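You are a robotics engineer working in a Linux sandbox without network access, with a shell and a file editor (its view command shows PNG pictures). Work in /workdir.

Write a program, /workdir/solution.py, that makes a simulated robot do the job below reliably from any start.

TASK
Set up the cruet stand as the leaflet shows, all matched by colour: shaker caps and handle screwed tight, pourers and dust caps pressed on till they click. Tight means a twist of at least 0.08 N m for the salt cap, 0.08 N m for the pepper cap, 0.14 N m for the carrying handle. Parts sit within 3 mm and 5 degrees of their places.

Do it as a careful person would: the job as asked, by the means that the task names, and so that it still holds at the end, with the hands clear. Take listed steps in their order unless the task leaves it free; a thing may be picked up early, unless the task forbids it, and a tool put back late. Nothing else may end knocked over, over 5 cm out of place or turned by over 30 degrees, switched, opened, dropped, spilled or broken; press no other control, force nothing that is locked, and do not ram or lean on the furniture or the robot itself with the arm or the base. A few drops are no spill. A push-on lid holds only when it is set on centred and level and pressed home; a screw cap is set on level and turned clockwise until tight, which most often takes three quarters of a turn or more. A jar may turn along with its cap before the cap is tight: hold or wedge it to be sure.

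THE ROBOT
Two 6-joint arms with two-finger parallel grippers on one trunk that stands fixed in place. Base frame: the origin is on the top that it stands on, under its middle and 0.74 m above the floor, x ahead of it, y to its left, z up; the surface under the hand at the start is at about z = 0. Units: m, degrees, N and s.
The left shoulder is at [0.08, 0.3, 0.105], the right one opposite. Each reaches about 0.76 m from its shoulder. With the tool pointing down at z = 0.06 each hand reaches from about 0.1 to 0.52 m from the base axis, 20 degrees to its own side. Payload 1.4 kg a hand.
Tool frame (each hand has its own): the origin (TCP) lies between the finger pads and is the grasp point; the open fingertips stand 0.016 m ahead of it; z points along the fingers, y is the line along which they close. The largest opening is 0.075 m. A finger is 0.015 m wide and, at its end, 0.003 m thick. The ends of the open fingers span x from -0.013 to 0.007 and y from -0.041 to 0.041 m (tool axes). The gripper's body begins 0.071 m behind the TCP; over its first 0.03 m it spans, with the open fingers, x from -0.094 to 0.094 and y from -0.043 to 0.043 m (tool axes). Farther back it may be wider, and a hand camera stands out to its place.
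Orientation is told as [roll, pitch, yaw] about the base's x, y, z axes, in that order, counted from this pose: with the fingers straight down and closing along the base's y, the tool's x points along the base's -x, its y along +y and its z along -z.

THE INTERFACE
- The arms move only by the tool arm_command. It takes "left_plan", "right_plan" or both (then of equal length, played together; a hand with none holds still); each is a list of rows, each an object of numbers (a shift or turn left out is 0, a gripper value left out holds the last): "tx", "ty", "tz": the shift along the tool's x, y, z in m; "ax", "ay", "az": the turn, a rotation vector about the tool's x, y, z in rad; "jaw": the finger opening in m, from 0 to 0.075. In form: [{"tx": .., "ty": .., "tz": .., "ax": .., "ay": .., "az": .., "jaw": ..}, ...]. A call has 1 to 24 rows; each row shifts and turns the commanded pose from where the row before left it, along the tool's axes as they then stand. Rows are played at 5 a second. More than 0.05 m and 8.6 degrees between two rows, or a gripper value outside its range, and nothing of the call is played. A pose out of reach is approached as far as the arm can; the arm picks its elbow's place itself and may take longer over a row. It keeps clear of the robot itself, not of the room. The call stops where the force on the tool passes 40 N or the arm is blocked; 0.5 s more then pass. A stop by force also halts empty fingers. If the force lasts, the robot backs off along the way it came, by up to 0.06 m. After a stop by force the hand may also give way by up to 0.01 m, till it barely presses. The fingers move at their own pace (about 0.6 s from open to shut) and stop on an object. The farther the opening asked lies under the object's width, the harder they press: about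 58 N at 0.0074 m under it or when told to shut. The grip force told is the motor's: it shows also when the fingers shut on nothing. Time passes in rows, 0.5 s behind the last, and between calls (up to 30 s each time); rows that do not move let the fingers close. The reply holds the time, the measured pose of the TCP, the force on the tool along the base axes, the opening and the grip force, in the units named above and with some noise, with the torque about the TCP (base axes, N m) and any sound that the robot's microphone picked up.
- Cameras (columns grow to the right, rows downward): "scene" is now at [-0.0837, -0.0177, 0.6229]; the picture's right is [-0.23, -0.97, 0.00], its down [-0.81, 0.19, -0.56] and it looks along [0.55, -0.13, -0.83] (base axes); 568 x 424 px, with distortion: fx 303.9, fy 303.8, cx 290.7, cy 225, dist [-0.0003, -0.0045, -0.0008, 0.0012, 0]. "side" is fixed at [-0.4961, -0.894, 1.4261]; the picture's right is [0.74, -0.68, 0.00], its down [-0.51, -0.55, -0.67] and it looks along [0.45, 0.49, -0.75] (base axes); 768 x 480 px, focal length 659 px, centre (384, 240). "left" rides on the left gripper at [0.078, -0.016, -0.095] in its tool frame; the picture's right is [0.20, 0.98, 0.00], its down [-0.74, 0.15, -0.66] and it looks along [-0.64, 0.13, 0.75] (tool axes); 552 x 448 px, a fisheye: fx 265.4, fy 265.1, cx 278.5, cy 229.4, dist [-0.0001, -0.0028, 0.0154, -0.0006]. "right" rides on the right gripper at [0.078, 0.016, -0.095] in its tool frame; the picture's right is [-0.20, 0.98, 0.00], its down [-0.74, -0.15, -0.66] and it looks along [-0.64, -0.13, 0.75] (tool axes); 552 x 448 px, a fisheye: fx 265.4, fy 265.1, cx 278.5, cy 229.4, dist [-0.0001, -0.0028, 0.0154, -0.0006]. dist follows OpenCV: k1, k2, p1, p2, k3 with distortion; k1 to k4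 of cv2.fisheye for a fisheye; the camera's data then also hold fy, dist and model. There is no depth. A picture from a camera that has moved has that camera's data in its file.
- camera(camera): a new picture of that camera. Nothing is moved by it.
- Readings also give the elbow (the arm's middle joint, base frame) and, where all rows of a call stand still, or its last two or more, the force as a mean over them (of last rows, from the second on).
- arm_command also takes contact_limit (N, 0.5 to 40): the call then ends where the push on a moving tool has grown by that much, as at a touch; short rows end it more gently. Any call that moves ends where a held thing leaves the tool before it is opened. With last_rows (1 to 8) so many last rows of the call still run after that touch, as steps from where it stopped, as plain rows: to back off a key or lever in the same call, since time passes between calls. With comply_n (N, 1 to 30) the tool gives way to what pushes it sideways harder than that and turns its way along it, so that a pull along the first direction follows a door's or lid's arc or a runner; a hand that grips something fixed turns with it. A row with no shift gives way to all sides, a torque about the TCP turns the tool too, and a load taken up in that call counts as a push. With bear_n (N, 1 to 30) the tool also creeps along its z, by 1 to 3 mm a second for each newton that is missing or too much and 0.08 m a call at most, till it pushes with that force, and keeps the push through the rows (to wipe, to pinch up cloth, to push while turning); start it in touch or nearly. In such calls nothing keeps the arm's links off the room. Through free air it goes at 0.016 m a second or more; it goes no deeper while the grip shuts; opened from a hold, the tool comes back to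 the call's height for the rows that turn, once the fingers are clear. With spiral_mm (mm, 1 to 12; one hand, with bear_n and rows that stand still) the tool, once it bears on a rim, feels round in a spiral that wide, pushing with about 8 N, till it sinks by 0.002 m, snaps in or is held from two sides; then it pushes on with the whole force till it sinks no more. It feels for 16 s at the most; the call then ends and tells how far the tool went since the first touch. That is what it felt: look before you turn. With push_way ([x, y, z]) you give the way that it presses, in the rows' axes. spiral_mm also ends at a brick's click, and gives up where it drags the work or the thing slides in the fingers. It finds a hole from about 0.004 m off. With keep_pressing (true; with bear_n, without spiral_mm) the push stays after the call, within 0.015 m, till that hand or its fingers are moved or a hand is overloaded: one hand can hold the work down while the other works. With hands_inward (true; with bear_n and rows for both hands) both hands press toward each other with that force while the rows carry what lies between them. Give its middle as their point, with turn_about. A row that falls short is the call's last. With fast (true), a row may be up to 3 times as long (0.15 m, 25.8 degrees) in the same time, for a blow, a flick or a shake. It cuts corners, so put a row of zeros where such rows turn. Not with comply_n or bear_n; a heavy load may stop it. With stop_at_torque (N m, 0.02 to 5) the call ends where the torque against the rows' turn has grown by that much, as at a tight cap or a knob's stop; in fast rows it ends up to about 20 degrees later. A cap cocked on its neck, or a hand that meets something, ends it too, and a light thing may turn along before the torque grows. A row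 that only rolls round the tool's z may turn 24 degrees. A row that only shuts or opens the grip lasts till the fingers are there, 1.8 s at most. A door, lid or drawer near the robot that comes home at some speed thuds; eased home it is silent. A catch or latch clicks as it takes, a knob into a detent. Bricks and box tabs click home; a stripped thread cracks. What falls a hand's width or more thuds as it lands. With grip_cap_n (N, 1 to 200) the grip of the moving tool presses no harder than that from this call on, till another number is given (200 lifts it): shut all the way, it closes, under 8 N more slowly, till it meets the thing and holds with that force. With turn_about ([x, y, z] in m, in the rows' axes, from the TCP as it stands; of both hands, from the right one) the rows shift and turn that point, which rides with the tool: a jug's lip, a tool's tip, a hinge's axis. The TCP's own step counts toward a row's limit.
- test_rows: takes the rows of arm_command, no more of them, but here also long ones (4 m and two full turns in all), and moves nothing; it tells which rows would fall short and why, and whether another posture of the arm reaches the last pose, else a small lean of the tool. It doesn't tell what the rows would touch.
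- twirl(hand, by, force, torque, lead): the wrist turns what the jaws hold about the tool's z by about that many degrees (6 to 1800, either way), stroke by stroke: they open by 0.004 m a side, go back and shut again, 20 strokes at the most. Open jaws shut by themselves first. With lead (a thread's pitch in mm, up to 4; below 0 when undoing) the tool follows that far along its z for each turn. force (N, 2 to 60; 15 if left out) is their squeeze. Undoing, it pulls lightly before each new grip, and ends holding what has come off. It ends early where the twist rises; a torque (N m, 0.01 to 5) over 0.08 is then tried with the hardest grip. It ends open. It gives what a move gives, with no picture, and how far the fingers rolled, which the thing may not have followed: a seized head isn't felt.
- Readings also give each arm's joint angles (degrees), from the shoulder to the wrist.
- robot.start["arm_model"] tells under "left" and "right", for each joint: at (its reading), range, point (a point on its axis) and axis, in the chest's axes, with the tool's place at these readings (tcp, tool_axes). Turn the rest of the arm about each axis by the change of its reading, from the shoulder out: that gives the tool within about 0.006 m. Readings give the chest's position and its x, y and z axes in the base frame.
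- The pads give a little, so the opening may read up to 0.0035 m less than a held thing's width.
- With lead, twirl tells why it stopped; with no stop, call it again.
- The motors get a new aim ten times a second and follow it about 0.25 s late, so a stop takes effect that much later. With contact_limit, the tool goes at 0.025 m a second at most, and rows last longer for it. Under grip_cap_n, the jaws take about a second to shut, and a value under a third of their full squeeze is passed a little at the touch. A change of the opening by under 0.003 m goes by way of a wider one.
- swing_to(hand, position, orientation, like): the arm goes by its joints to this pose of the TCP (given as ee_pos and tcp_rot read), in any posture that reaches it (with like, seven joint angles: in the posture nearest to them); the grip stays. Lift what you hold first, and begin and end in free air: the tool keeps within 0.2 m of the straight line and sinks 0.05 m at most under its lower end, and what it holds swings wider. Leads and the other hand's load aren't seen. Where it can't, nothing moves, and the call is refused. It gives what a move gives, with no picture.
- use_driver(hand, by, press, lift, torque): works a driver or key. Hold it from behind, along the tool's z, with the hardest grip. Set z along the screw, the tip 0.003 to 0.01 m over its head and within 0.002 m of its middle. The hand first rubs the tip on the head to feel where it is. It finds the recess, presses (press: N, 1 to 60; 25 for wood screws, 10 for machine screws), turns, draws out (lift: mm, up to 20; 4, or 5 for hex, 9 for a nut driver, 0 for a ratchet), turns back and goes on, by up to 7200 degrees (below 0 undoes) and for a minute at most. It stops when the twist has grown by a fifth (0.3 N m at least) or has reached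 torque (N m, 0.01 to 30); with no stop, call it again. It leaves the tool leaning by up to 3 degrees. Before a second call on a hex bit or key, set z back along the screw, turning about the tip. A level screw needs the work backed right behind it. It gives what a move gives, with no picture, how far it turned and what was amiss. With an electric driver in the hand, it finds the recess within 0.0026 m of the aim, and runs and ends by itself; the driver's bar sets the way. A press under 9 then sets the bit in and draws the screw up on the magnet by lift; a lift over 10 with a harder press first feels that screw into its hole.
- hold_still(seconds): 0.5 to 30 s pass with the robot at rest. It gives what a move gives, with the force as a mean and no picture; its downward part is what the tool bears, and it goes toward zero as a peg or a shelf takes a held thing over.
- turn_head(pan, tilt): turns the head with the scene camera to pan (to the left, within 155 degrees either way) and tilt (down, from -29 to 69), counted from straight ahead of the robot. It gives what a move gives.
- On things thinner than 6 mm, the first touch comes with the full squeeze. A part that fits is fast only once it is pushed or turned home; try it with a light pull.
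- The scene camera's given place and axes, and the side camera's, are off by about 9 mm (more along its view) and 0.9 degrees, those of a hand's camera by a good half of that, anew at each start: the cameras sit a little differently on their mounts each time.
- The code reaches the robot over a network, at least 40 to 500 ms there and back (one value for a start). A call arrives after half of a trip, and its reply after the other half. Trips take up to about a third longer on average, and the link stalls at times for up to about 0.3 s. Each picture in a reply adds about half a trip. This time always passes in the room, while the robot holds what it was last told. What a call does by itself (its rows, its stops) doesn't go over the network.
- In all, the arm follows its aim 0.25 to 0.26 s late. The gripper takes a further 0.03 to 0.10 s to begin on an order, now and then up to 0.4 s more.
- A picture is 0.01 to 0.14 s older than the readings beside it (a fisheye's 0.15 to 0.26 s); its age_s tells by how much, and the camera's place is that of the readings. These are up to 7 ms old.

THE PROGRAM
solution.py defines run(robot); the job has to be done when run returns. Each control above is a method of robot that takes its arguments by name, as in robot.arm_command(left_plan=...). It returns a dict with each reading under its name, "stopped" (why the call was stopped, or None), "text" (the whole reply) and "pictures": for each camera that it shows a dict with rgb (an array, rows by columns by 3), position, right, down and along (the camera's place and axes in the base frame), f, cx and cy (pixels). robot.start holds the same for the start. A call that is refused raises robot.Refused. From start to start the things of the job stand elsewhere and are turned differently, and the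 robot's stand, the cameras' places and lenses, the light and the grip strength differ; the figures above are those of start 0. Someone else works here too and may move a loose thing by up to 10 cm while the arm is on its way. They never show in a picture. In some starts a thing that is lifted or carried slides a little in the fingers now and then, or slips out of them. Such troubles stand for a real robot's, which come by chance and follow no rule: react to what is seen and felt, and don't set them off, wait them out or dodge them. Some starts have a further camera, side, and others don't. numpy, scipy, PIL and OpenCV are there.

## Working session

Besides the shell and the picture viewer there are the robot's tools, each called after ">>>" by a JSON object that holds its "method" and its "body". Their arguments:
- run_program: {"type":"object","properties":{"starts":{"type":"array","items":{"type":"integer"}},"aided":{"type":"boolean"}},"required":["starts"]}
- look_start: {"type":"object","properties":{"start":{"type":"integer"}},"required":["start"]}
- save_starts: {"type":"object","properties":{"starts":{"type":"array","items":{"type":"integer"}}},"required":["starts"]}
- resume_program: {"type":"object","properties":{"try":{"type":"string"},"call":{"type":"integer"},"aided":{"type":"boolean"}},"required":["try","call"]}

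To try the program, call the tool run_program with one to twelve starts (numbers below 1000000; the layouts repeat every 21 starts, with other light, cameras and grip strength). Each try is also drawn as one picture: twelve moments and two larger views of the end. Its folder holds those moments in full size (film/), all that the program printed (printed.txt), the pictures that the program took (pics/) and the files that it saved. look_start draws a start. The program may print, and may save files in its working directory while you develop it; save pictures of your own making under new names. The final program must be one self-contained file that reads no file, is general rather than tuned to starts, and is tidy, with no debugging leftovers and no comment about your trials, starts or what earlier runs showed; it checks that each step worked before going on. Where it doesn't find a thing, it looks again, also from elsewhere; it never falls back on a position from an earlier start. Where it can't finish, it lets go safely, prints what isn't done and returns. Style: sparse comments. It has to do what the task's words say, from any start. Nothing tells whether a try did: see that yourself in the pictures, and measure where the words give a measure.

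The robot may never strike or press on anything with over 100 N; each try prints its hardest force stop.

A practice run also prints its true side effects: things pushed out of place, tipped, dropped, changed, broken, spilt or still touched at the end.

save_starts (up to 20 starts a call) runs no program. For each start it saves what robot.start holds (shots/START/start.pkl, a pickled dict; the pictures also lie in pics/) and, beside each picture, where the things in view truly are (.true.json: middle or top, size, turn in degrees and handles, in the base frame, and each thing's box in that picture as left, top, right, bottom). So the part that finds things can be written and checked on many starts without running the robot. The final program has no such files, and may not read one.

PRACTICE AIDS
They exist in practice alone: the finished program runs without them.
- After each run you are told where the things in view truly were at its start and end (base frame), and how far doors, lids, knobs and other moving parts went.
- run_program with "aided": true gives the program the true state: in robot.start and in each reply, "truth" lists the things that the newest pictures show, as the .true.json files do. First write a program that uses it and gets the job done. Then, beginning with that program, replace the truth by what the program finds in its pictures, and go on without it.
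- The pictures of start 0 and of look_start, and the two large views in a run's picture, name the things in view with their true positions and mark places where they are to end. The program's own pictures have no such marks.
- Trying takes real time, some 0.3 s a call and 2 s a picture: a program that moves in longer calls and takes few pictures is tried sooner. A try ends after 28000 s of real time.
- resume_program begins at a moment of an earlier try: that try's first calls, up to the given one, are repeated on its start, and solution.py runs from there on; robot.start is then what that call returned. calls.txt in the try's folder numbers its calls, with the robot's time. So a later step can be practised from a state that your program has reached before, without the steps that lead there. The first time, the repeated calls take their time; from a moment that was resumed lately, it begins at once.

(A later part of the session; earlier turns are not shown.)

```bash
cd /workdir; cat src/geo.py src/vision.py src/parts.py
```

```text
import time

import cv2
import numpy as np
from scipy.sparse.csgraph import dijkstra
from scipy.spatial import ConvexHull

DOWN = np.diag([-1.0, 1.0, -1.0])
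UP = np.array([0.0, 0.0, 1.0])
norm = np.linalg.norm


# ---- Geometry

def vec(*a):
    return np.array(a, float)


def unit(v):
    return v / (norm(v, axis=-1, keepdims=True) + 1e-12)


def wrap(a, period=360.0):
    return (a + period / 2) % period - period / 2


def expm(w):
    return cv2.Rodrigues(np.asarray(w, float).reshape(3, 1))[0]


def logm(R):
    v = vec(R[2, 1] - R[1, 2], R[0, 2] - R[2, 0], R[1, 0] - R[0, 1]) / 2
    s, c = norm(v), (np.trace(R) - 1) / 2
    if s < 1e-6 and c < 0:
        return cv2.Rodrigues(np.array(R))[0].ravel()
    return v * (np.arctan2(s, c) / s if s > 1e-9 else 1.0)


def turn(axis, rad):
    R = np.zeros(np.shape(rad) + (3, 3))
    i, j = (axis + 1) % 3, (axis + 2) % 3
    R[..., axis, axis] = 1
    R[..., i, i] = R[..., j, j] = np.cos(rad)
    R[..., j, i], R[..., i, j] = np.sin(rad), -np.sin(rad)
    return R


def rotx(deg):
    return turn(0, np.radians(deg))


def roty(deg):
    return turn(1, np.radians(deg))


def rotz(deg):
    return turn(2, np.radians(deg))


def pose(p=(0, 0, 0), R=np.eye(3)):
    T = np.zeros(np.broadcast_shapes(np.shape(p)[:-1], np.shape(R)[:-2]) + (4, 4))
    T[..., :3, :3], T[..., :3, 3], T[..., 3, 3] = R, p, 1
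    return T


def twist(x):
    return pose(x[:3], expm(x[3:6]))


def inv(T):
    R = np.swapaxes(T[..., :3, :3], -1, -2)
    return pose(-(R @ T[..., :3, 3:])[..., 0], R)


def apply(T, P):
    moved = np.asarray(P, float) @ np.swapaxes(T[..., :3, :3], -1, -2)
    return moved + (T[..., None, :3, 3] if np.ndim(P) > 1 else T[..., :3, 3])


def raised(T, dz):
    return pose(np.multiply.outer(dz, UP)) @ T


def between(A, B, s):
    return pose(A[:3, 3] + s * (B[:3, 3] - A[:3, 3]), A[:3, :3] @ expm(s * logm(A[:3, :3].T @ B[:3, :3])))


def gap(A, B):
    """Distance in m and angle in degrees between two poses."""
    return norm(A[:3, 3] - B[:3, 3]), np.degrees(norm(logm(A[:3, :3].T @ B[:3, :3])))


def tilt_of(T):
    return np.degrees(np.arccos(np.clip(T[..., 2, 2], -1, 1)))


def yaw_of(T):
    return np.degrees(np.arctan2(T[..., 1, 0] - T[..., 0, 1], T[..., 0, 0] + T[..., 1, 1]))


def square_up(M):
    u, _, v = np.linalg.svd(M)
    return u @ v


def tool_pose(p, yaw, lean):
    """Tool heading along yaw, its fingers leaning that far ahead from straight down."""
    return pose(p, rotz(yaw) @ roty(-np.asarray(lean)) @ DOWN)


class Chain:
    """Kinematics of one arm; all methods also take stacks of postures or poses."""

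    AXES = (2, 1, 1, 1, 0, 2)

    def __init__(self, model, chest):
        real = [0, 1, 3, 4, 5, 6]
        points, axes = apply(chest, np.array(model['point'])[real]), np.array(model['axis'])[real] @ chest[:3, :3].T
        tool = chest @ pose(model['tcp'], square_up(np.array(model['tool_axes']).T))
        wrist = points[4] + axes[4] * (axes[4] @ (points[5] - points[4]))
        self.foot = vec(*points[0, :2], points[1, 2])
        self.offset = norm(points[1] - self.foot)
        self.lengths = norm(np.diff([*points[1:4], wrist], axis=0), axis=1)
        self.steps = [self.foot, vec(self.offset, 0, 0), *np.outer(self.lengths, UP), np.zeros(3)]
        self.tip = -apply(inv(tool), wrist)
        self.limits = np.zeros((2, 6))
        q = self.ik(tool)[0]
        signs = np.sign(np.sum(self.frames(q)[2] * axes, 1))
        self.limits = np.sort(q + signs * np.radians(np.array(model['range']).T - model['at'])[:, real], 0)
        self.limits[0, 2] = np.radians(20)

    def frames(self, q):
        R, p, points, axes = np.eye(3), np.zeros(q.shape[:-1] + (3,)), [], []
        for k, axis in enumerate(self.AXES):
            p = p + R @ self.steps[k]
            R = R @ turn(axis, q[..., k])
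            points.append(p)
            axes.append(R[..., axis])
        return pose(p + R @ self.tip, R), np.stack(points, -2), np.stack(axes, -2)

    def fk(self, q):
        return self.frames(q)[0]

    def jacobian(self, q, at):
        _, points, axes = self.frames(q)
        return np.vstack([np.cross(axes, at - points).T, axes.T])

    def margin(self, q):
        return np.degrees(np.minimum(q - self.limits[0], self.limits[1] - q).min(-1))

    def limited(self, q):
        return np.clip(q, self.limits[0] + 0.008, self.limits[1] - 0.008)

    def ik(self, T):
        """Joint angles for T and their least margin in degrees, which is below 0 out of reach."""
        upper, fore, last = self.lengths
        w = T[..., :3, 3] - T[..., :3, :3] @ self.tip - self.foot
        pan = np.arctan2(w[..., 1], w[..., 0])
        M = turn(2, -pan) @ T[..., :3, :3]
        pitch = np.arctan2(M[..., 0, 2], M[..., 2, 2]) % (2 * np.pi)
        r, z = np.hypot(w[..., 0], w[..., 1]) - self.offset - last * np.sin(pitch), w[..., 2] - last * np.cos(pitch)
        elbow = np.arccos(np.clip((r * r + z * z - upper ** 2 - fore ** 2) / (2 * upper * fore), -1, 1))
        shoulder = np.arctan2(r, z) - np.arctan2(fore * np.sin(elbow), upper + fore * np.cos(elbow))
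        side, roll = -np.arcsin(np.clip(M[..., 1, 2], -1, 1)), np.arctan2(M[..., 1, 0], M[..., 1, 1])
        q = np.stack([pan, shoulder, elbow, pitch - shoulder - elbow, side, roll], -1)
        return q, self.margin(q)


# ---- Pictures and outlines

GREEN, RED, BLUE, DARK, WHITE, METAL, PLAIN = range(7)


def ramp(x, a, b):
    return np.clip((x - a) / (b - a), 0, 1)


def blur(image, sigma):
    return cv2.GaussianBlur(image, (0, 0), sigma)


class Picture:
    def __init__(self, data):
        self.rgb = blur(np.ascontiguousarray(data['rgb'][:, :, :3]).astype(np.float32), 0.7)
        self.size = vec(self.rgb.shape[1], self.rgb.shape[0])
        self.focal = vec(data['f'], data.get('fy', data['f']))
        self.centre = vec(data['cx'], data['cy']) - 0.5
        self.dist = np.r_[data.get('dist', []), np.zeros(5)][:5]
        self.fisheye = data.get('model') == 'fisheye'
        self.given = pose(data['position'], square_up(np.array([data['right'], data['down'], data['along']]).T))
        self.maps, self.tensor = {}, None

    def project(self, P):
        x, y, z, d = P[..., 0], P[..., 1], P[..., 2], self.dist
        if self.fisheye:
            r = np.hypot(x, y) + 1e-12
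            t = np.arctan2(r, z)
            s = np.minimum(t * t, 2.0)
            k = t * (1 + s * (d[0] + s * (d[1] + s * (d[2] + s * d[3])))) / r
            a, b = x * k, y * k
        else:
            z = np.maximum(z, 1e-4)
            x, y = x / z, y / z
            s = np.minimum(x * x + y * y, 4.0)
            k = 1 + s * (d[0] + s * (d[1] + s * d[4]))
            a = x * k + 2 * d[2] * x * y + d[3] * (s + 2 * x * x)
            b = y * k + d[2] * (s + 2 * y * y) + 2 * d[3] * x * y
        return np.stack([a, b], -1) * self.focal + self.centre

    def rays(self, uv):
        goal = (np.asarray(uv, float) - self.centre) / self.focal
        m = goal.copy()
        for _ in range(6):
            r = norm(m, axis=-1, keepdims=True) + 1e-12
            P = np.concatenate([m * np.sin(r) / r, np.cos(r)] if self.fisheye else [m, np.ones_like(r)], -1)
            m = m + goal - (self.project(P) - self.centre) / self.focal
        return unit(P)

    def covers(self, uv, margin=4):
        inside = np.all((uv > margin) & (uv < self.size - 1 - margin), -1)
        return inside & (norm(uv - self.centre, axis=-1) < 1.06 * self.focal[0] - margin) if self.fisheye else inside

    def sample(self, uv, image):
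        at = uv.reshape(len(uv), -1, 2).astype(np.float32)
        out = cv2.remap(image, at, None, cv2.INTER_LINEAR, borderMode=cv2.BORDER_REPLICATE)
        return out.reshape(uv.shape[:-1] + image.shape[2:])

    def colour(self, which):
        """How much each pixel looks like that colour, from 0 to 1."""
        if not self.maps:
            r, g, b = cv2.split(np.log(self.rgb + 8))
            hue, cold, light = 1.5 * g - r - 0.5 * b, b - r, np.maximum(np.maximum(r, g), b)
            light = light - np.percentile(light[::4, ::4], 80)
            green, red, blue = ramp(hue, 0.06, 0.22), ramp(-hue, 0.14, 0.32), ramp(cold, -0.62, -0.25)
            grey = (1 - green) * (1 - red) * ramp(cold, 0.25, 0.0)
            self.maps = {GREEN: green, RED: red, BLUE: blue * (1 - green) * np.maximum(ramp(light + 0.6 * np.clip(-cold - 0.1, 0, 1), -0.1, -0.5), ramp(cold, -0.1, 0.15)),
                         DARK: grey * ramp(light + 0.5 * np.clip(-cold - 0.3, 0, 0.6), -0.25, -0.65),
                         WHITE: grey * ramp(cold, -0.62, -0.42) * ramp(light, -0.7, -0.3)}
        return self.maps[which]

    def grain(self, uv, n):
        """How strongly the picture changes across each normal and along it, from 0 to 1."""
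        if self.tensor is None:
            x, y = [cv2.Sobel(self.rgb, cv2.CV_32F, *d) / 8 / np.sqrt(self.rgb.mean(2, keepdims=True) / 100 + 0.25) for d in ((1, 0), (0, 1))]
            t = cv2.merge([np.mean(a * b, 2) for a, b in ((x, x), (x, y), (y, y))])
            self.tensor = blur(t / (t[..., :1] + t[..., 2:] + 16), 0.7)
        t = self.sample(uv, self.tensor)
        across = t[..., 0] * n[..., 0] ** 2 + 2 * t[..., 1] * n[..., 0] * n[..., 1] + t[..., 2] * n[..., 1] ** 2
        return across, t[..., 0] + t[..., 2] - across

    def gradient(self, uv, n, reach):
        """Colour gradient along each normal, in half-pixel steps from -reach to reach."""
        s = np.arange(-2 * reach - 1, 2 * reach + 2) / 2
        line = uv[:, None] + n[:, None] * s[None, :, None]
        along = np.stack([n[:, 1], -n[:, 0]], -1)[:, None]
        c = sum(self.sample(line + k * along, self.rgb) for k in (-1, 0, 1)) / 3
        g = (c[:, 2:] - c[:, :-2]) / np.sqrt(c[:, 1:-1].mean(-1, keepdims=True) / 100 + 0.25)
        return s[1:-1], np.sqrt(np.mean(g * g, -1))

    def edges(self, uv, n, reach):
        """Offsets and strengths (0 to 1) of the strongest edges along each normal."""
        s, g = self.gradient(uv, n, reach)
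        a, b, c = g[:, :-2], g[:, 1:-1], g[:, 2:]
        strength = np.where((b > a) & (b >= c), b * b / (b * b + 25), 0)
        offset = s[1:-1] + 0.25 * (a - c) / np.minimum(a - 2 * b + c, -1e-6)
        best = np.argsort(-strength, 1)[:, :4]
        return np.take_along_axis(offset, best, 1), np.take_along_axis(strength, best, 1)


def circle(r, z, at=(0, 0), n=24):
    a = np.arange(n) * 2 * np.pi / n
    return np.c_[at[0] + r * np.cos(a), at[1] + r * np.sin(a), np.full(n, z)]


def rectangle(hx, hy, z, at=(0, 0), corner=0.0):
    return np.array([[at[0] + sx * (hx - corner) + corner * np.cos(a), at[1] + sy * (hy - corner) + corner * np.sin(a), z]
                     for k, (sx, sy) in enumerate(((1, 1), (-1, 1), (-1, -1), (1, -1)))
                     for a in np.radians(90 * k + np.linspace(0, 90, 4 if corner else 1))])


class Shape:
    """Convex solids that give outlines, hide what lies behind them and stand in the way. Built in mm."""

    def __init__(self):
        self.solids, self.blocks, self.low, self.high = [], [], np.inf, -np.inf
        self.edges, self.corners = np.zeros((0, 15)), np.zeros((0, 3))

    def solid(self, *rings, colour=PLAIN, weight=1.0, crease=0.0, keep=None):
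        P = np.vstack(rings) / 1000
        hull = ConvexHull(P)
        self.solids.append((np.unique(hull.equations.round(7), axis=0), P.mean(0), norm(P - P.mean(0), axis=1).max()))
        self.corners = np.vstack([self.corners, P[hull.vertices]])
        self.middle = (self.corners.min(0) + self.corners.max(0)) / 2
        self.radius = norm(self.corners - self.middle, axis=1).max()
        rows = []
        for i, face in enumerate(hull.simplices):
            for k, j in enumerate(hull.neighbors[i]):
                a, b, ends = hull.equations[i, :3], hull.equations[j, :3], (P[face[k - 1]], P[face[k - 2]])
                if i < j and a @ b < 0.99999 and weight and (keep is None or keep(*ends)):
                    rows.append(np.r_[ends[0], ends[1], a, b, weight, crease * (a @ b < 0.75), colour])
        self.edges = np.vstack([self.edges] + rows)
        return self

    def block(self, low, high, is_round=False):
        self.blocks.append((np.add(low, high) / 2000, np.subtract(high, low) / 2000, is_round))
        self.low, self.high = np.minimum(self.low, np.divide(low, 1000)), np.maximum(self.high, np.divide(high, 1000))
        return self

    def box(self, low, high, **look):
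        middle, half = np.add(low, high) / 2, np.subtract(high, low) / 2
        return self.block(low, high).solid(*[rectangle(*half[:2], z, middle) for z in (low[2], high[2])], **look)

    def round(self, r0, r1, z0, z1, at=(0, 0), **look):
        r = max(r0, r1)
        self.block((at[0] - r, at[1] - r, z0), (at[0] + r, at[1] + r, z1), True)
        return self.solid(circle(r0, z0, at), circle(r1, z1, at), **look)

    def lines(self, P, facing=UP, weight=1.0):
        rows = [np.r_[a, b, facing, facing, 0, weight, PLAIN] for a, b in zip(P / 1000, np.roll(P, -1, 0) / 1000)]
        self.edges = np.vstack([self.edges] + rows)
        return self

    def outline(self, eye, step):
        """Points on the edges that show from eye: place, direction, outward normal if any, weight and colour."""
        E = self.edges
        view = unit(eye - (E[:, :3] + E[:, 3:6]) / 2)
        f1, f2 = np.sum(view * E[:, 6:9], 1), np.sum(view * E[:, 9:12], 1)
        w = np.where(f1 * f2 < 0, E[:, 12], np.where(np.minimum(f1, f2) > 0.12, E[:, 13], 0))
        E, view, rim, w = E[w > 0], view[w > 0], (f1 * f2 < 0)[w > 0], w[w > 0]
        d = E[:, 3:6] - E[:, :3]
        across = np.cross(d, view)
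        length = norm(across, axis=1)
        sign = np.where(np.sum(across * (E[:, 6:9] + E[:, 9:12]), 1) < 0, -1.0, 1.0)[:, None]
        ends = np.cumsum(length)
        s = np.arange(step / 2, length.sum(), step)
        i = np.minimum(np.searchsorted(ends, s), len(ends) - 1)
        P = E[i, 3:6] - d[i] * ((ends[i] - s) / length[i])[:, None]
        shown = ~self.hides(eye, P, -0.00025)
        P, i = P[shown], i[shown]
        outward = (unit(across) * sign * rim[:, None])[i]
        free = rim[i] & ~self.hides(eye, eye + 3 * (P + 0.001 * outward - eye))
        return P, unit(d * sign)[i], outward, w[i], np.where(free, E[i, 14], PLAIN).astype(int)

    def hides(self, eye, P, grow=0.0):
        hidden = np.zeros(len(P), bool)
        some = np.flatnonzero(passes(eye, P, self.middle[None], self.radius + abs(grow)))
        for planes, middle, radius in self.solids if len(some) else ():
            near = some[passes(eye, P[some], middle[None], radius + abs(grow)) & ~hidden[some]]
            if len(near):
                rate = (P[near] - eye) @ planes[:, :3].T
                t = (grow - planes[:, :3] @ eye - planes[:, 3]) / np.where(np.abs(rate) < 1e-12, 1e-12, rate)
                enter = np.maximum(np.where(rate < 0, t, -np.inf).max(1), 0)
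                hidden[near] = enter < np.minimum(np.where(rate >= 0, t, np.inf).min(1), 1)
        return hidden

    def distance(self, P):
        least = np.inf
        for middle, half, is_round in self.blocks:
            d = np.abs(P - middle)
            d = np.stack([np.hypot(d[:, 0], d[:, 1]), d[:, 2]], 1) - half[1:] if is_round else d - half
            least = np.minimum(least, norm(np.maximum(d, 0), axis=1) + np.minimum(d.max(1), 0))
        return least


def passes(eye, P, centres, radii):
    """Whether the line from eye to each point runs through any of the balls."""
    D, C = P - eye, centres - eye
    along, length = D @ C.T, np.sum(D * D, 1)[:, None]
    t = np.clip(along / (length + 1e-12), 0, 1)
    return np.any(np.sum(C * C, 1) - 2 * t * along + t * t * length < radii ** 2, 1)


# ---- Shapes of the things and the robot, in mm

BOARD_TOP = 0.012
BASE_TOP = 0.028
POCKETS = {'cruet': (36, 58, 23.7), 'shaker': (-40, 58, 19.8)}
HOLDERS = ((56.5, 285), (56.5, -285), (-120, -362))
BASE_ON_BOARD = pose((0.04, 0, BOARD_TOP))
FINGER = ((15, 6.2, -6, 2.7, 0.1), (-11.8, 6.5, -28.7, 7.3, 0.7), (-28, 6.5, -43.4, 14, 2),
          (-52, 6.5, -66.9, 24, 3.2), (-62, 7, -90, 25, 3.2))


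def board_shape():
    s = Shape().box((-165, -430, 0), (165, 430, 12), weight=0.15).box((153, -430, 12), (165, 430, 37), weight=0)
    for at in HOLDERS:
        s.round(16, 12.5, 12, 29, at, weight=0)
    return s.block((228, -310, 0), (420, 290, 270))


def base_shape():
    s = Shape().box((-75, -100, 0), (75, 100, 28), colour=WHITE, weight=0.6, crease=0.8).round(3.3, 3.3, 28, 40, weight=0)
    for x, y, half in POCKETS.values():
        s.lines(rectangle(half, half, 28, (x, y))).lines(rectangle(half, half, 28, (x, -y)))
    return s


def bottle_shape(colour, half, corner, body, shoulder, top, neck, mouth):
    s = Shape().block((-half, -half, 0), (half, half, (body + shoulder) / 2))
    s.solid(rectangle(half, half, 0, corner=corner), rectangle(half, half, body, corner=corner), circle(neck, shoulder), colour=colour)
    return s.round(neck, neck, shoulder, top, colour=colour, crease=0.7).lines(circle(mouth, top), weight=0.7)


def cruet_shape(colour):
    return bottle_shape(colour, 23, 6.5, 85.5, 100, 118, 12.65, 8.45)


def shaker_shape(colour):
    return bottle_shape(colour, 18.8, 5, 47.6, 57.6, 70, 13.1, 10)


def cap_shape(colour):
    return Shape().round(17.4, 17.4, 0, 16, colour=colour, crease=0.5)


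def dust_cap_shape(colour):
    return Shape().round(7.15, 7.15, 0, 20.5, colour=colour, crease=0.3)


def pourer_shape(colour):
    s = Shape().round(6.9, 9, 0, 14, colour=DARK).round(12.9, 12.9, 14, 25.8, colour=colour, crease=0.5)
    return s.round(5.35, 5.35, 25.8, 40.7, colour=colour, crease=0.5).round(3.3, 3.3, 40.7, 54, weight=0.7)


def handle_shape(colour):
    s = Shape().round(9.7, 9.7, 0, 18.5, colour=colour, crease=0.5).round(3.9, 3.9, 18.5, 151, colour=colour)
    tube = [apply(pose((0, 0, 176), roty(a)) @ pose((0, 0, 23), roty(90)), circle(2.9, 0, n=8)) for a in range(0, 361, 20)]
    for a, b in zip(tube, tube[1:]):
        way = unit(b.mean(0) - a.mean(0))
        s.solid(a, b, colour=colour, keep=lambda p, q: abs(unit(p - q) @ way) > 0.95)
    return s.block((-26, -26, 153), (26, 26, 202), True)


def finger_shape(side):
    s = Shape()
    levels = [np.array([[x, side * y, z] for x, y in ((front, inner), (front, outer), (back, inner), (back, inner + 3))])
              for z, front, back, outer, inner in FINGER]
    for k in range(4):
        s.solid(levels[k], levels[k + 1], colour=DARK, weight=k < 3, keep=lambda p, q: abs(p[2] - q[2]) > 1e-4 or p[2] > 0)
    return s.solid(*[rectangle(50, 14, z, (-41, side * 13)) for z in (-55, -84)], weight=0)


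def finger_balls():
    """Rows of x, y, z and radius that fill one finger, counted from its pad."""
    balls = []
    for z in (13.7, 9, 4, -2, -8, -15, -23, -32, -42, -52, -66):
        front, back, outer = [np.interp(-z, [-level[0] for level in FINGER], [level[k] for level in FINGER]) for k in (1, 2, 3)]
        r = outer / 2
        balls += [(x, r, z, r) for x in np.linspace(front - r, back + r, 3 + int((front - back) / (2.2 * r + 5)))]
    return np.array(balls) / 1000


FINGER_BALLS = finger_balls()
PALM = Shape().box((-96, -50, -100), (14, 50, -57), weight=0).round(32, 32, -190, -100, (-44, 0), weight=0)
PALM_BALLS = np.array([(x, y, -77, 19) for x in (-78, -54, -29, -4) for y in (-31, 0, 31)]
                      + [(-44, 0, z, 34) for z in (-105, -135, -166)] + [(-80, 0, -100, 22)]) / 1000
MAST = Shape().block((-75, -55, 0), (35, 55, 700), True)
PEDESTAL = Shape().block((-55, -55, -105), (55, 55, 45), True).block((-40, -100, -105), (40, 100, -99))
```

```bash
cd /workdir; cat src/belief.py src/arm.py
```

```text
# ---- What is known of the arms, the cameras and the things

def skew(v):
    return np.cross(np.eye(3), v)


def spread(shift, height, tilt, yaw):
    """Standard deviations of a pose, from mm and degrees."""
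    return np.r_[vec(shift, shift, height) / 1000, np.radians([tilt, tilt, yaw])]


class Body:
    """A shape with an uncertain pose, which may ride on an arm or on another body."""

    def __init__(self, belief, shape=None, name=''):
        self.belief, self.shape, self.name = belief, shape, name
        self.local, self.carrier = None, None
        self.span = belief.enrol(self, np.zeros(6))

    def pose(self):
        return self.local if self.carrier is None else self.carrier.pose() @ self.local

    def motion(self, at):
        """How a point riding on the body shifts, and how the body turns, with each unknown."""
        if self.carrier is None:
            G, R = np.zeros((6, len(self.belief.cov))), np.eye(3)
        else:
            G, R = self.carrier.motion(at), self.carrier.pose()[:3, :3]
        G[:, self.span] += np.block([[R, skew(self.pose()[:3, 3] - at) @ R], [0 * R, R]])
        return G

    def nudge(self, d):
        if self.local is not None:
            self.local = pose(self.local[:3, 3] + d[:3], expm(d[3:]) @ self.local[:3, :3])

    def put(self, T, sigma, carrier=None):
        self.carrier, self.local = carrier, T if carrier is None else inv(carrier.pose()) @ T
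        self.belief.cov[self.span] = self.belief.cov[:, self.span] = 0
        self.loosen(sigma)

    def loosen(self, sigma):
        self.belief.cov[self.span, self.span] += np.diag(np.square(sigma))

    def centre(self):
        return apply(self.pose(), self.shape.middle)

    def rides_on(self, other):
        return self.carrier is other or isinstance(self.carrier, Body) and self.carrier.rides_on(other)


class Linkage:
    """An arm as it truly stands: its readings plus errors that the pictures bring to light."""

    WANDER = np.radians([0.12, 0.12, 0.12, 0.2, 0.2, 0.25])
    MIDDLE = np.radians([0, 10, 100, 50, 0, 0])

    def __init__(self, belief, chain, q):
        self.belief, self.chain, self.q, self.errors = belief, chain, q, np.zeros(24)
        offsets, gains, sag = [1, 1, 1, 2.5, 2.5, 3], [0.4, 0.4, 0.4, 0.6, 0.6, 0.6], [0, 1.5, 1.5, 4, 4, 4]
        self.span = belief.enrol(self, np.r_[np.radians(offsets + gains + sag), self.WANDER])
        self.cached = None

    def basis(self, q):
        T, points, axes = self.chain.frames(q)
        lever = np.cross(axes, apply(T, vec(-0.035, 0, -0.1)) - points)[:, 2]
        return np.hstack([np.eye(6), np.diag(q - self.MIDDLE), np.diag(lever), np.eye(6)])

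    def error(self, q):
        return self.basis(q) @ self.errors

    def state(self):
        if self.cached is None:
            basis = self.basis(self.q)
            q = self.q + basis @ self.errors
            self.cached = (q, basis) + self.chain.frames(q)
        return self.cached

    def posture(self):
        return self.state()[0]

    def pose(self):
        return self.state()[2]

    def motion(self, at):
        _, basis, _, points, axes = self.state()
        G = np.zeros((6, len(self.belief.cov)))
        G[:, self.span] = np.vstack([np.cross(axes, at - points).T, axes.T]) @ basis
        return G

    def nudge(self, d):
        self.errors, self.cached = self.errors + d, None

    def loosen(self, sigma):
        span = slice(self.span.start, self.span.start + 6)
        self.belief.cov[span, span] += np.eye(6) * sigma[3] ** 2

    def moved_to(self, q):
        step = np.degrees(np.abs(q - self.q))
        kept = np.exp(-step / 25 - step.sum() / 400 - 0.1 * ramp(step, 0.15, 0.8))
        span, cov = slice(self.span.stop - 6, self.span.stop), self.belief.cov
        cov[span] *= kept[:, None]
        cov[:, span] *= kept
        cov[span, span] += np.diag(self.WANDER ** 2 * (1 - kept ** 2))
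        self.errors = np.r_[self.errors[:18], self.errors[18:] * kept]
        self.q, self.cached = q, None


class View:
    """A picture with its camera and the parts of the robot that stood in the way."""

    def __init__(self, picture, camera, shapes, balls):
        self.picture, self.camera, self.slack = picture, camera, 0.12
        eye = camera.pose()
        self.shapes, self.balls = [(s, inv(eye) @ T) for s, T in shapes], np.c_[apply(inv(eye), balls[:, :3]), balls[:, 3]]

    def pose(self):
        return self.camera.pose() if self.camera else self.anchor.pose() @ self.local

    def motion(self, at):
        return (self.camera or self.anchor).motion(at)

    def freeze(self, anchor):
        self.anchor, self.local, self.camera, self.slack = anchor, inv(anchor.pose()) @ self.pose(), None, 0.8

    def shows(self, P, bodies, own=None):
        """Which of the points lie in the picture with nothing in front of them."""
        T = self.pose()
        Pc = apply(inv(T), P)
        shown = self.picture.covers(self.picture.project(Pc)) & (Pc[:, 2] > 0.01)
        Pc = Pc - 0.002 * unit(Pc)
        shown &= ~passes(np.zeros(3), Pc, self.balls[:, :3], self.balls[:, 3])
        for shape, M, grow in [(*pair, 0.001) for pair in self.shapes] + [(b.shape, inv(T) @ b.pose(), 0) for b in bodies]:
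            if shape is not own and shown.any():
                back = inv(M)
                shown[shown] = ~shape.hides(back[:3, 3], apply(back, Pc[shown]), grow)
        return shown


class Sighting:
    """The outline of one shape in one view."""

    def __init__(self, view, shape, T, others, step=2.5):
        self.view, self.shape = view, shape
        eye = apply(inv(T), view.pose()[:3, 3])
        self.scale = view.picture.focal[0] / max(norm(eye - shape.middle), 0.06)
        self.spacing = max(step, shape.radius * self.scale / 30)
        traced = shape.outline(eye, self.spacing / self.scale)
        shown = view.shows(apply(T, traced[0]), others, shape)
        self.P, self.D, self.outward, self.w, self.colours = [a[shown] for a in traced]
        self.share = self.w.sum() / max(traced[3].sum(), 1e-9)
        self.support = self.filled = self.contrast = 0.0

    def place(self, T):
        picture, M = self.view.picture, inv(self.view.pose()) @ T
        self.uv = picture.project(apply(M, self.P))
        t = unit(picture.project(apply(M, self.P + 1e-4 * self.D)) - self.uv)
        self.n = np.stack([-t[:, 1], t[:, 0]], 1)
        return self

    def slopes(self, T, at):
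        """How each point's pixel moves as the shape shifts and turns about at."""
        P, back = apply(T, self.P), inv(self.view.pose())
        G = np.stack([self.view.picture.project(apply(back, P + 1e-5 * e)) - self.uv for e in np.eye(3)], -1) / 1e-5
        return np.concatenate([G, np.cross((P - at)[:, None], G)], -1)

    def colouring(self, shifts, depth=2.0):
        """For each shift in the picture, how much of the shape's colour lies just inside and outside the outline."""
        inside, outside, total = np.zeros(len(shifts)), np.zeros(len(shifts)), 1e-9
        for colour in set(self.colours) - {PLAIN}:
            i = np.flatnonzero(self.colours == colour)
            at, n, picture = self.uv[i, None] + shifts, self.n[i, None], self.view.picture
            if colour == METAL:
                inner, outer = picture.grain(at, n)
            else:
                inner, outer = [picture.sample(at + d * n, picture.colour(colour)) for d in (-depth, depth)]
            inside += self.w[i] @ inner
            outside += self.w[i] @ outer
            total += self.w[i].sum()
        return inside / total, outside / total

    def judge(self):
        offsets, strengths = self.view.picture.edges(self.uv, self.n, 2)
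        self.support = self.w @ (strengths * np.exp(-0.5 * (offsets / 0.9) ** 2)).max(1) / self.w.sum()
        inside, outside = self.colouring(np.zeros((1, 2)))
        self.filled, self.contrast = inside[0], inside[0] - outside[0]
        return self


def grid(reach, step):
    line = np.arange(-int(reach / step), int(reach / step) + 1) * float(step)
    return np.stack(np.meshgrid(line, line), -1).reshape(-1, 2)


class Belief:
    """A Kalman filter over all bodies and linkages, fed with the edges in the pictures."""

    def __init__(self):
        self.cov, self.members = np.zeros((0, 0)), []

    def enrol(self, member, sigma):
        n = len(self.cov)
        self.cov = np.pad(self.cov, (0, len(sigma))) + np.diag(np.r_[np.zeros(n), np.square(sigma)])
        self.members.append(member)
        return slice(n, n + len(sigma))

    def nudge(self, d):
        for member in self.members:
            member.nudge(d[member.span])

    def save(self):
        return self.cov.copy(), [(m, {k: vars(m)[k] for k in ('local', 'carrier', 'errors', 'cached') if k in vars(m)}) for m in self.members]

    def restore(self, saved):
        self.cov = saved[0].copy()
        for member, values in saved[1]:
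            vars(member).update(values)

    def sightings(self, views, bodies, scene):
        found = []
        for view in views:
            for body in bodies:
                s = Sighting(view, body.shape, body.pose(), [b for b in scene if b is not body])
                if len(s.P) >= 8 and s.share > 0.1:
                    s.body = body
                    found.append(s.place(body.pose()))
        return found

    def linearise(self, s):
        T = s.body.pose()
        at = apply(T, s.P.mean(0))
        return s.place(T).slopes(T, at), s.body.motion(at) - s.view.motion(at)

    def catch(self, sightings):
        """Slide the outlines onto their colours, all in one consistent way, so that the fit to the edges starts near enough."""
        beams = [(0.0, np.zeros(len(self.cov)), self.cov)]
        for s in sorted(sightings, key=lambda s: -np.sum(s.colours != PLAIN) * s.share):
            A, G = self.linearise(s)
            G, slack = A.mean(0) @ G, np.eye(2) * (s.view.slack ** 2 + 0.3)
            sigma = np.sqrt(np.linalg.eigvalsh(G @ self.cov @ G.T + slack)[1])
            if sigma < 1.6 or np.sum(s.colours != PLAIN) < 6:
                continue
            shifts = grid(min(3.5 * sigma, 90), np.clip(sigma / 6, 1, 1.5 if METAL in s.colours else 4))
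            inside, outside = s.colouring(shifts, np.clip(sigma / 3, 1.5, max(1.5, s.scale * s.shape.radius / 6)))
            weight = min(np.sum(s.colours != PLAIN), 40) * s.share ** 0.5
            grown = list(beams)
            for value, total, cov in beams:
                back, misses = np.linalg.inv(G @ cov @ G.T + slack + np.eye(2) * (1 + sigma / 12) ** 2), shifts - G @ total
                score = weight * (inside - outside - 0.15) - 0.5 * np.sum(misses @ back * misses, 1)
                gain = cov @ G.T @ back
                for _ in range(2):
                    i = score.argmax()
                    grown.append((value + score[i], total + gain @ misses[i], cov - gain @ (G @ cov)))
                    score[norm(shifts - shifts[i], axis=1) < max(6, sigma)] = -1e9
            beams = sorted(grown, key=lambda beam: -beam[0])[:4]
        self.nudge(beams[0][1])
        return beams[0][1]

    def fit(self, sightings, total, reaches):
        """Iterated update on the edges; returns the whole change of the unknowns and their new covariance."""
        n = len(self.cov)
        for reach in reaches:
            terms = []
            for s in sightings:
                A, G = self.linearise(s)
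                J = np.c_[np.einsum('ij,ijk->ik', s.n, A), s.n, np.sum(s.outward ** 2, 1)]
                loose = np.hypot(vec(s.view.slack, s.view.slack, 0.3), 0.00012 * s.scale)
                terms.append((J, G, np.diag(np.r_[np.zeros(6), loose ** -2]), s.w, *s.view.picture.edges(s.uv, s.n, reach)))
            guesses = np.zeros((len(terms), 9))
            for width in np.geomspace(reach / 2, max(0.7, reach / 5), 3):
                H, b, kept = np.zeros((n, n)), np.zeros(n), []
                for (J, G, slack, w, offsets, strengths), y in zip(terms, guesses):
                    score = strengths * np.exp(-0.5 * ((offsets - (J @ y)[:, None]) / width) ** 2)
                    chosen = np.take_along_axis(offsets, score.argmax(1)[:, None], 1)[:, 0]
                    weighted = J.T * (w * score.max(1) / width ** 2)
                    h, g = weighted @ J + slack, weighted @ chosen
                    own = np.linalg.solve(h[6:, 6:], np.c_[h[6:, :6], g[6:]])
                    reduced = np.c_[h[:6, :6], g[:6]] - h[:6, 6:] @ own
                    H += G.T @ reduced[:, :6] @ G
                    b += G.T @ reduced[:, 6]
                    kept.append(own)
                cov = np.linalg.solve(np.eye(n) + self.cov @ H, self.cov)
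                step = cov @ (b + H @ total) - total
                for k, (term, own) in enumerate(zip(terms, kept)):
                    y = term[1] @ step
                    guesses[k] = np.r_[y, own[:, 6] - own[:, :6] @ y]
            self.nudge(step)
            total = total + step
        return total, (cov + cov.T) / 2

    def align(self, views, bodies, scene):
        """Bring the estimate in line with the views; returns every sighting, judged."""
        total = self.catch(self.sightings(views, bodies, scene))
        sightings = self.sightings(views, bodies, scene)
        if not sightings:
            return []
        total = self.fit(sightings, total, (6, 4))[0]
        sightings = [s.judge() for s in self.sightings(views, bodies, scene)]
        trusted = [s for s in sightings if plausible(s)]
        if trusted:
            self.cov = self.fit(trusted, total, (3, 2))[1]
        else:
            self.nudge(-total)
        return [s.place(s.body.pose()).judge() for s in sightings]


def plausible(s):
    coloured = np.sum(s.colours < WHITE) >= 6
    return s.support > 0.3 and s.filled > 0.3 if coloured else s.support > 0.22


def quality(sightings):
    weights = [min(s.w.sum(), 60) for s in sightings]
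    return np.dot(weights, [s.support for s in sightings]) / (sum(weights) + 3)


# ---- Moving an arm

class Trouble(Exception):
    pass


def read_pose(reply, side):
    roll, pitch, yaw = reply[side + '_tcp_rot']
    return pose(reply[side + '_ee_pos'], rotz(yaw) @ roty(pitch) @ rotx(roll) @ DOWN)


class Arm(Linkage):
    OPEN = 0.075
    STIFFNESS = vec(80, 80, 80, 10, 10, 10)
    DRAG = np.radians([0.35, 0.85, 0.85, 0.85, 0.65, 0.6])
    SAG = np.radians([0, -0.15, -0.1, 0, 0, 0])

    def __init__(self, bench, side):
        start = bench.robot.start
        chest = pose(start['chest position'], np.array(start['chest axes']).T)
        chain = Chain(start['arm_model'][side], chest)
        super().__init__(bench.belief, chain, chain.ik(read_pose(start, side))[0])
        self.bench, self.side, self.width = bench, side, start[side + '_width']
        self.outward = np.sign(chain.foot[1])
        self.lag = self.DRAG * (1, 1, 1, -1, 1, 1)
        self.aim, self.load, self.grip, self.played = None, None, None, 0
        self.camera = Body(self.belief)
        self.mount = inv(read_pose(start, side)) @ Picture(start['pictures'][side]).given
        self.camera.put(self.pose() @ self.mount, spread(4, 4, 0.35, 0.35), self)
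        self.fingers = [Body(self.belief, finger_shape(sign), 'finger') for sign in (1, -1)]
        self.take(start)

    def take(self, reply):
        self.moved_to(self.chain.ik(read_pose(reply, self.side))[0])
        self.width, self.joints = reply[self.side + '_width'], list(reply[self.side + '_joint angles'])
        for finger, sign in zip(self.fingers, (1, -1)):
            finger.carrier, finger.local = self, pose((0, sign * self.width / 2, 0))

    def hand_balls(self, jaw):
        finger = FINGER_BALLS + (0, jaw / 2, 0, 0)
        lens, root = self.camera.local[:3, 3] - 0.011 * self.camera.local[:3, 2], vec(-0.015, 0, -0.125)
        stalk = [(*(root + s * (lens - root)), 0.008) for s in (0.2, 0.35, 0.5, 0.65, 0.8)]
        return np.vstack([finger, finger * (1, -1, 1, 1), PALM_BALLS, stalk, (*lens, 0.019)])

    def link_balls(self, q):
        _, p, axes = self.chain.frames(q)
        back = unit(np.cross(p[..., 3, :] - p[..., 2, :], axes[..., 2, :]))
        centres = [p[..., 1, :] + s * (p[..., 2, :] - p[..., 1, :]) for s in (0.2, 0.4, 0.6, 0.8, 1)]
        centres += [p[..., 2, :] + s * (p[..., 3, :] - p[..., 2, :]) + 0.05 * (1 - s) * back for s in (0.17, 0.34, 0.5, 0.67, 0.84, 1)]
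        centres += [(p[..., 3, :] + p[..., 4, :]) / 2 - 0.035 * axes[..., 4, :], p[..., 4, :] - 0.05 * axes[..., 4, :]]
        return np.stack(centres, -2), vec(45, 42, 42, 48, 55, 50, 42, 40, 38, 38, 44, 34, 34) / 1000

    def balls(self):
        hand, (centres, radii) = self.hand_balls(self.width), self.link_balls(self.posture())
        return np.vstack([np.c_[apply(self.pose(), hand[:, :3]), hand[:, 3]], np.c_[centres, radii]])

    def call(self, name, **arguments):
        reply = self.bench.call(name, **arguments)
        if reply['stopped'] or 'out of reach' in reply['text']:
            self.aim = None
        if self.load and self.width < 0.002:
            raise Trouble(f'the {self.load.name} slipped out of the fingers')
        return reply

    def anchor(self):
        """Rows count from the commanded pose, which creeps and which only a swing sets to a known value."""
        T = self.chain.fk(self.chain.limited(self.q + self.bias(self.q)))
        R = T[:3, :3] @ DOWN
        angles = np.degrees([np.arctan2(R[2, 1], R[2, 2]), -np.arcsin(R[2, 0]), np.arctan2(R[1, 0], R[0, 0])])
        try:
            self.bench.call('swing_to', hand=self.side, position=T[:3, 3].tolist(), orientation=angles.tolist(), like=self.joints)
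        except Trouble:
            T = self.chain.fk(self.q)
        self.aim, self.played = T, 0

    def play(self, commands, jaw=None, push=0.0, **options):
        if self.aim is None or self.played > 12 and not push:
            self.anchor()
        rows, self.played = [], self.played + 1
        for T in self.chain.fk(self.chain.limited(np.array(commands))):
            distance, angle = gap(self.aim, T)
            for left in range(int(max(distance / 0.049, angle / 8.5)) + 1, 0, -1):
                step = between(self.aim, T, 1 / left)
                E = inv(self.aim) @ step
                rows.append(dict(zip(('tx', 'ty', 'tz', 'ax', 'ay', 'az'), np.r_[E[:3, 3], logm(E[:3, :3])].tolist())))
                self.aim = step
        if jaw is not None:
            rows[0]['jaw'] = float(np.clip(jaw, 0, self.OPEN))
        for k in range(0, len(rows), 24):
            reply = self.call('arm_command', **{self.side + '_plan': rows[k:k + 24]}, **options)
            if self.aim is None:
                break
        return reply

    def bias(self, q, push=0.0, at=None):
        """How far the joints must be commanded ahead to bear the load and to press down with push at a tool point."""
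        T = self.chain.fk(q)
        torque = np.zeros(6)
        if self.load:
            torque += self.load.weight * self.chain.jacobian(q, apply(T @ self.load.local, self.load.shape.middle))[2]
        if push:
            torque -= push * self.chain.jacobian(q, apply(T, at))[2]
        return self.SAG + torque / self.STIFFNESS

    def commands(self, postures, push=0.0, at=None):
        readings = np.array([q - self.error(q) for q in postures])
        moving = np.clip(np.diff([self.q, *readings], axis=0) / np.radians(0.15), -1, 1)
        return [q + self.DRAG * m + self.bias(q, push, at) for q, m in zip(readings, moving)]

    def pace(self, path, speed):
        """The path cut into rows, gently started and ended."""
        T = self.chain.fk(path)
        steps = [max(gap(a, b)[0] / 0.04, gap(a, b)[1] / 7, np.degrees(np.abs(d).max()) / 10) for a, b, d in zip(T, T[1:], np.diff(path, axis=0))]
        done = np.r_[0, np.cumsum(steps)] + 1e-9 * np.arange(len(path))
        count = int(done[-1] / speed) + 3
        rate = np.minimum(np.minimum(np.arange(count), np.arange(count)[::-1]) + 1, 3) / 3
        return np.stack([np.interp(np.cumsum(rate) / rate.sum() * done[-1], done, joint) for joint in path.T], 1)

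    def follow(self, paths, speed=1.0, jaw=None, push=0.0, at=None, **options):
        commands = self.commands(np.vstack([self.pace(path, speed) for path in paths]), push, at)
        return self.play(commands + commands[-1:], jaw, push, **options)

    def solve(self, T):
        q, margin = self.chain.ik(T)
        if margin < 0:
            raise Trouble(f'the {self.side} hand cannot reach there')
        return q

    def lifted(self, q, dz):
        """The posture in which the shoulder alone has raised the load by dz."""
        foot = apply(self.chain.fk(q), self.load.local[:3, 3])
        return q + np.eye(6)[1] * dz / self.chain.jacobian(q, foot)[2, 1]

    def line(self, goal, start=None):
        start = self.pose() if start is None else start
        path, margins = self.chain.ik(np.array([between(start, goal, s) for s in np.linspace(0, 1, 9)]))
        if margins[1:].min() < min(0.3, margins[0]):
            raise Trouble(f'the {self.side} hand cannot reach there')
        return path

    def glide(self, goal, speed=0.3, **options):
        return self.follow([self.line(goal)], speed, **options)

    def relax(self, jaw=None, rows=1, **options):
        return self.play([self.q + self.bias(self.q)] * rows, jaw, **options)

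    def set_jaw(self, jaw, force=200):
        self.call('arm_command', **{self.side + '_plan': [{'jaw': float(min(jaw, self.OPEN))}]}, grip_cap_n=force)

    def settle(self, goal, at, tolerance=0.0005):
        """Work the joints past their friction until the tool point at is level with where the goal posture has it."""
        goal = goal - self.error(goal)
        J = self.chain.jacobian(goal, apply(self.chain.fk(goal), at))
        way = vec(1, 1, 1, -1, 1, 1)
        lag, moving, wanted = self.lag, np.ones(6, bool), goal
        for _ in range(7):
            rest = self.q + self.bias(self.q)
            end = np.where(moving, wanted + self.bias(goal) + lag, rest)
            back = np.where(moving, end - way * (2 * self.DRAG + np.radians(0.8)), rest)
            self.play([back] * 3 + [back + (end - back) * s for s in (1 / 3, 2 / 3, 1, 1)])
            lag[:] = np.clip(lag + 0.7 * moving * np.clip(wanted - self.q, -0.01, 0.01), -0.028, 0.028)
            miss = (goal - self.q) * (1, 0, 1, 1, 1, 1)
            off = J[:2] @ miss
            if np.degrees(norm(J[3:] @ miss)) > 1.2:
                moving, wanted = np.ones(6, bool), goal
            elif norm(off) < tolerance:
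                break
            else:
                fix = np.zeros(6)
                fix[3:5] = np.linalg.lstsq(J[:2, 3:5], off, rcond=0.1)[0]
                moving, wanted = np.abs(fix) * norm(J[:2], axis=0) > 0.6 * tolerance, self.q + fix
            tolerance *= 1.07
        return norm(off)
```

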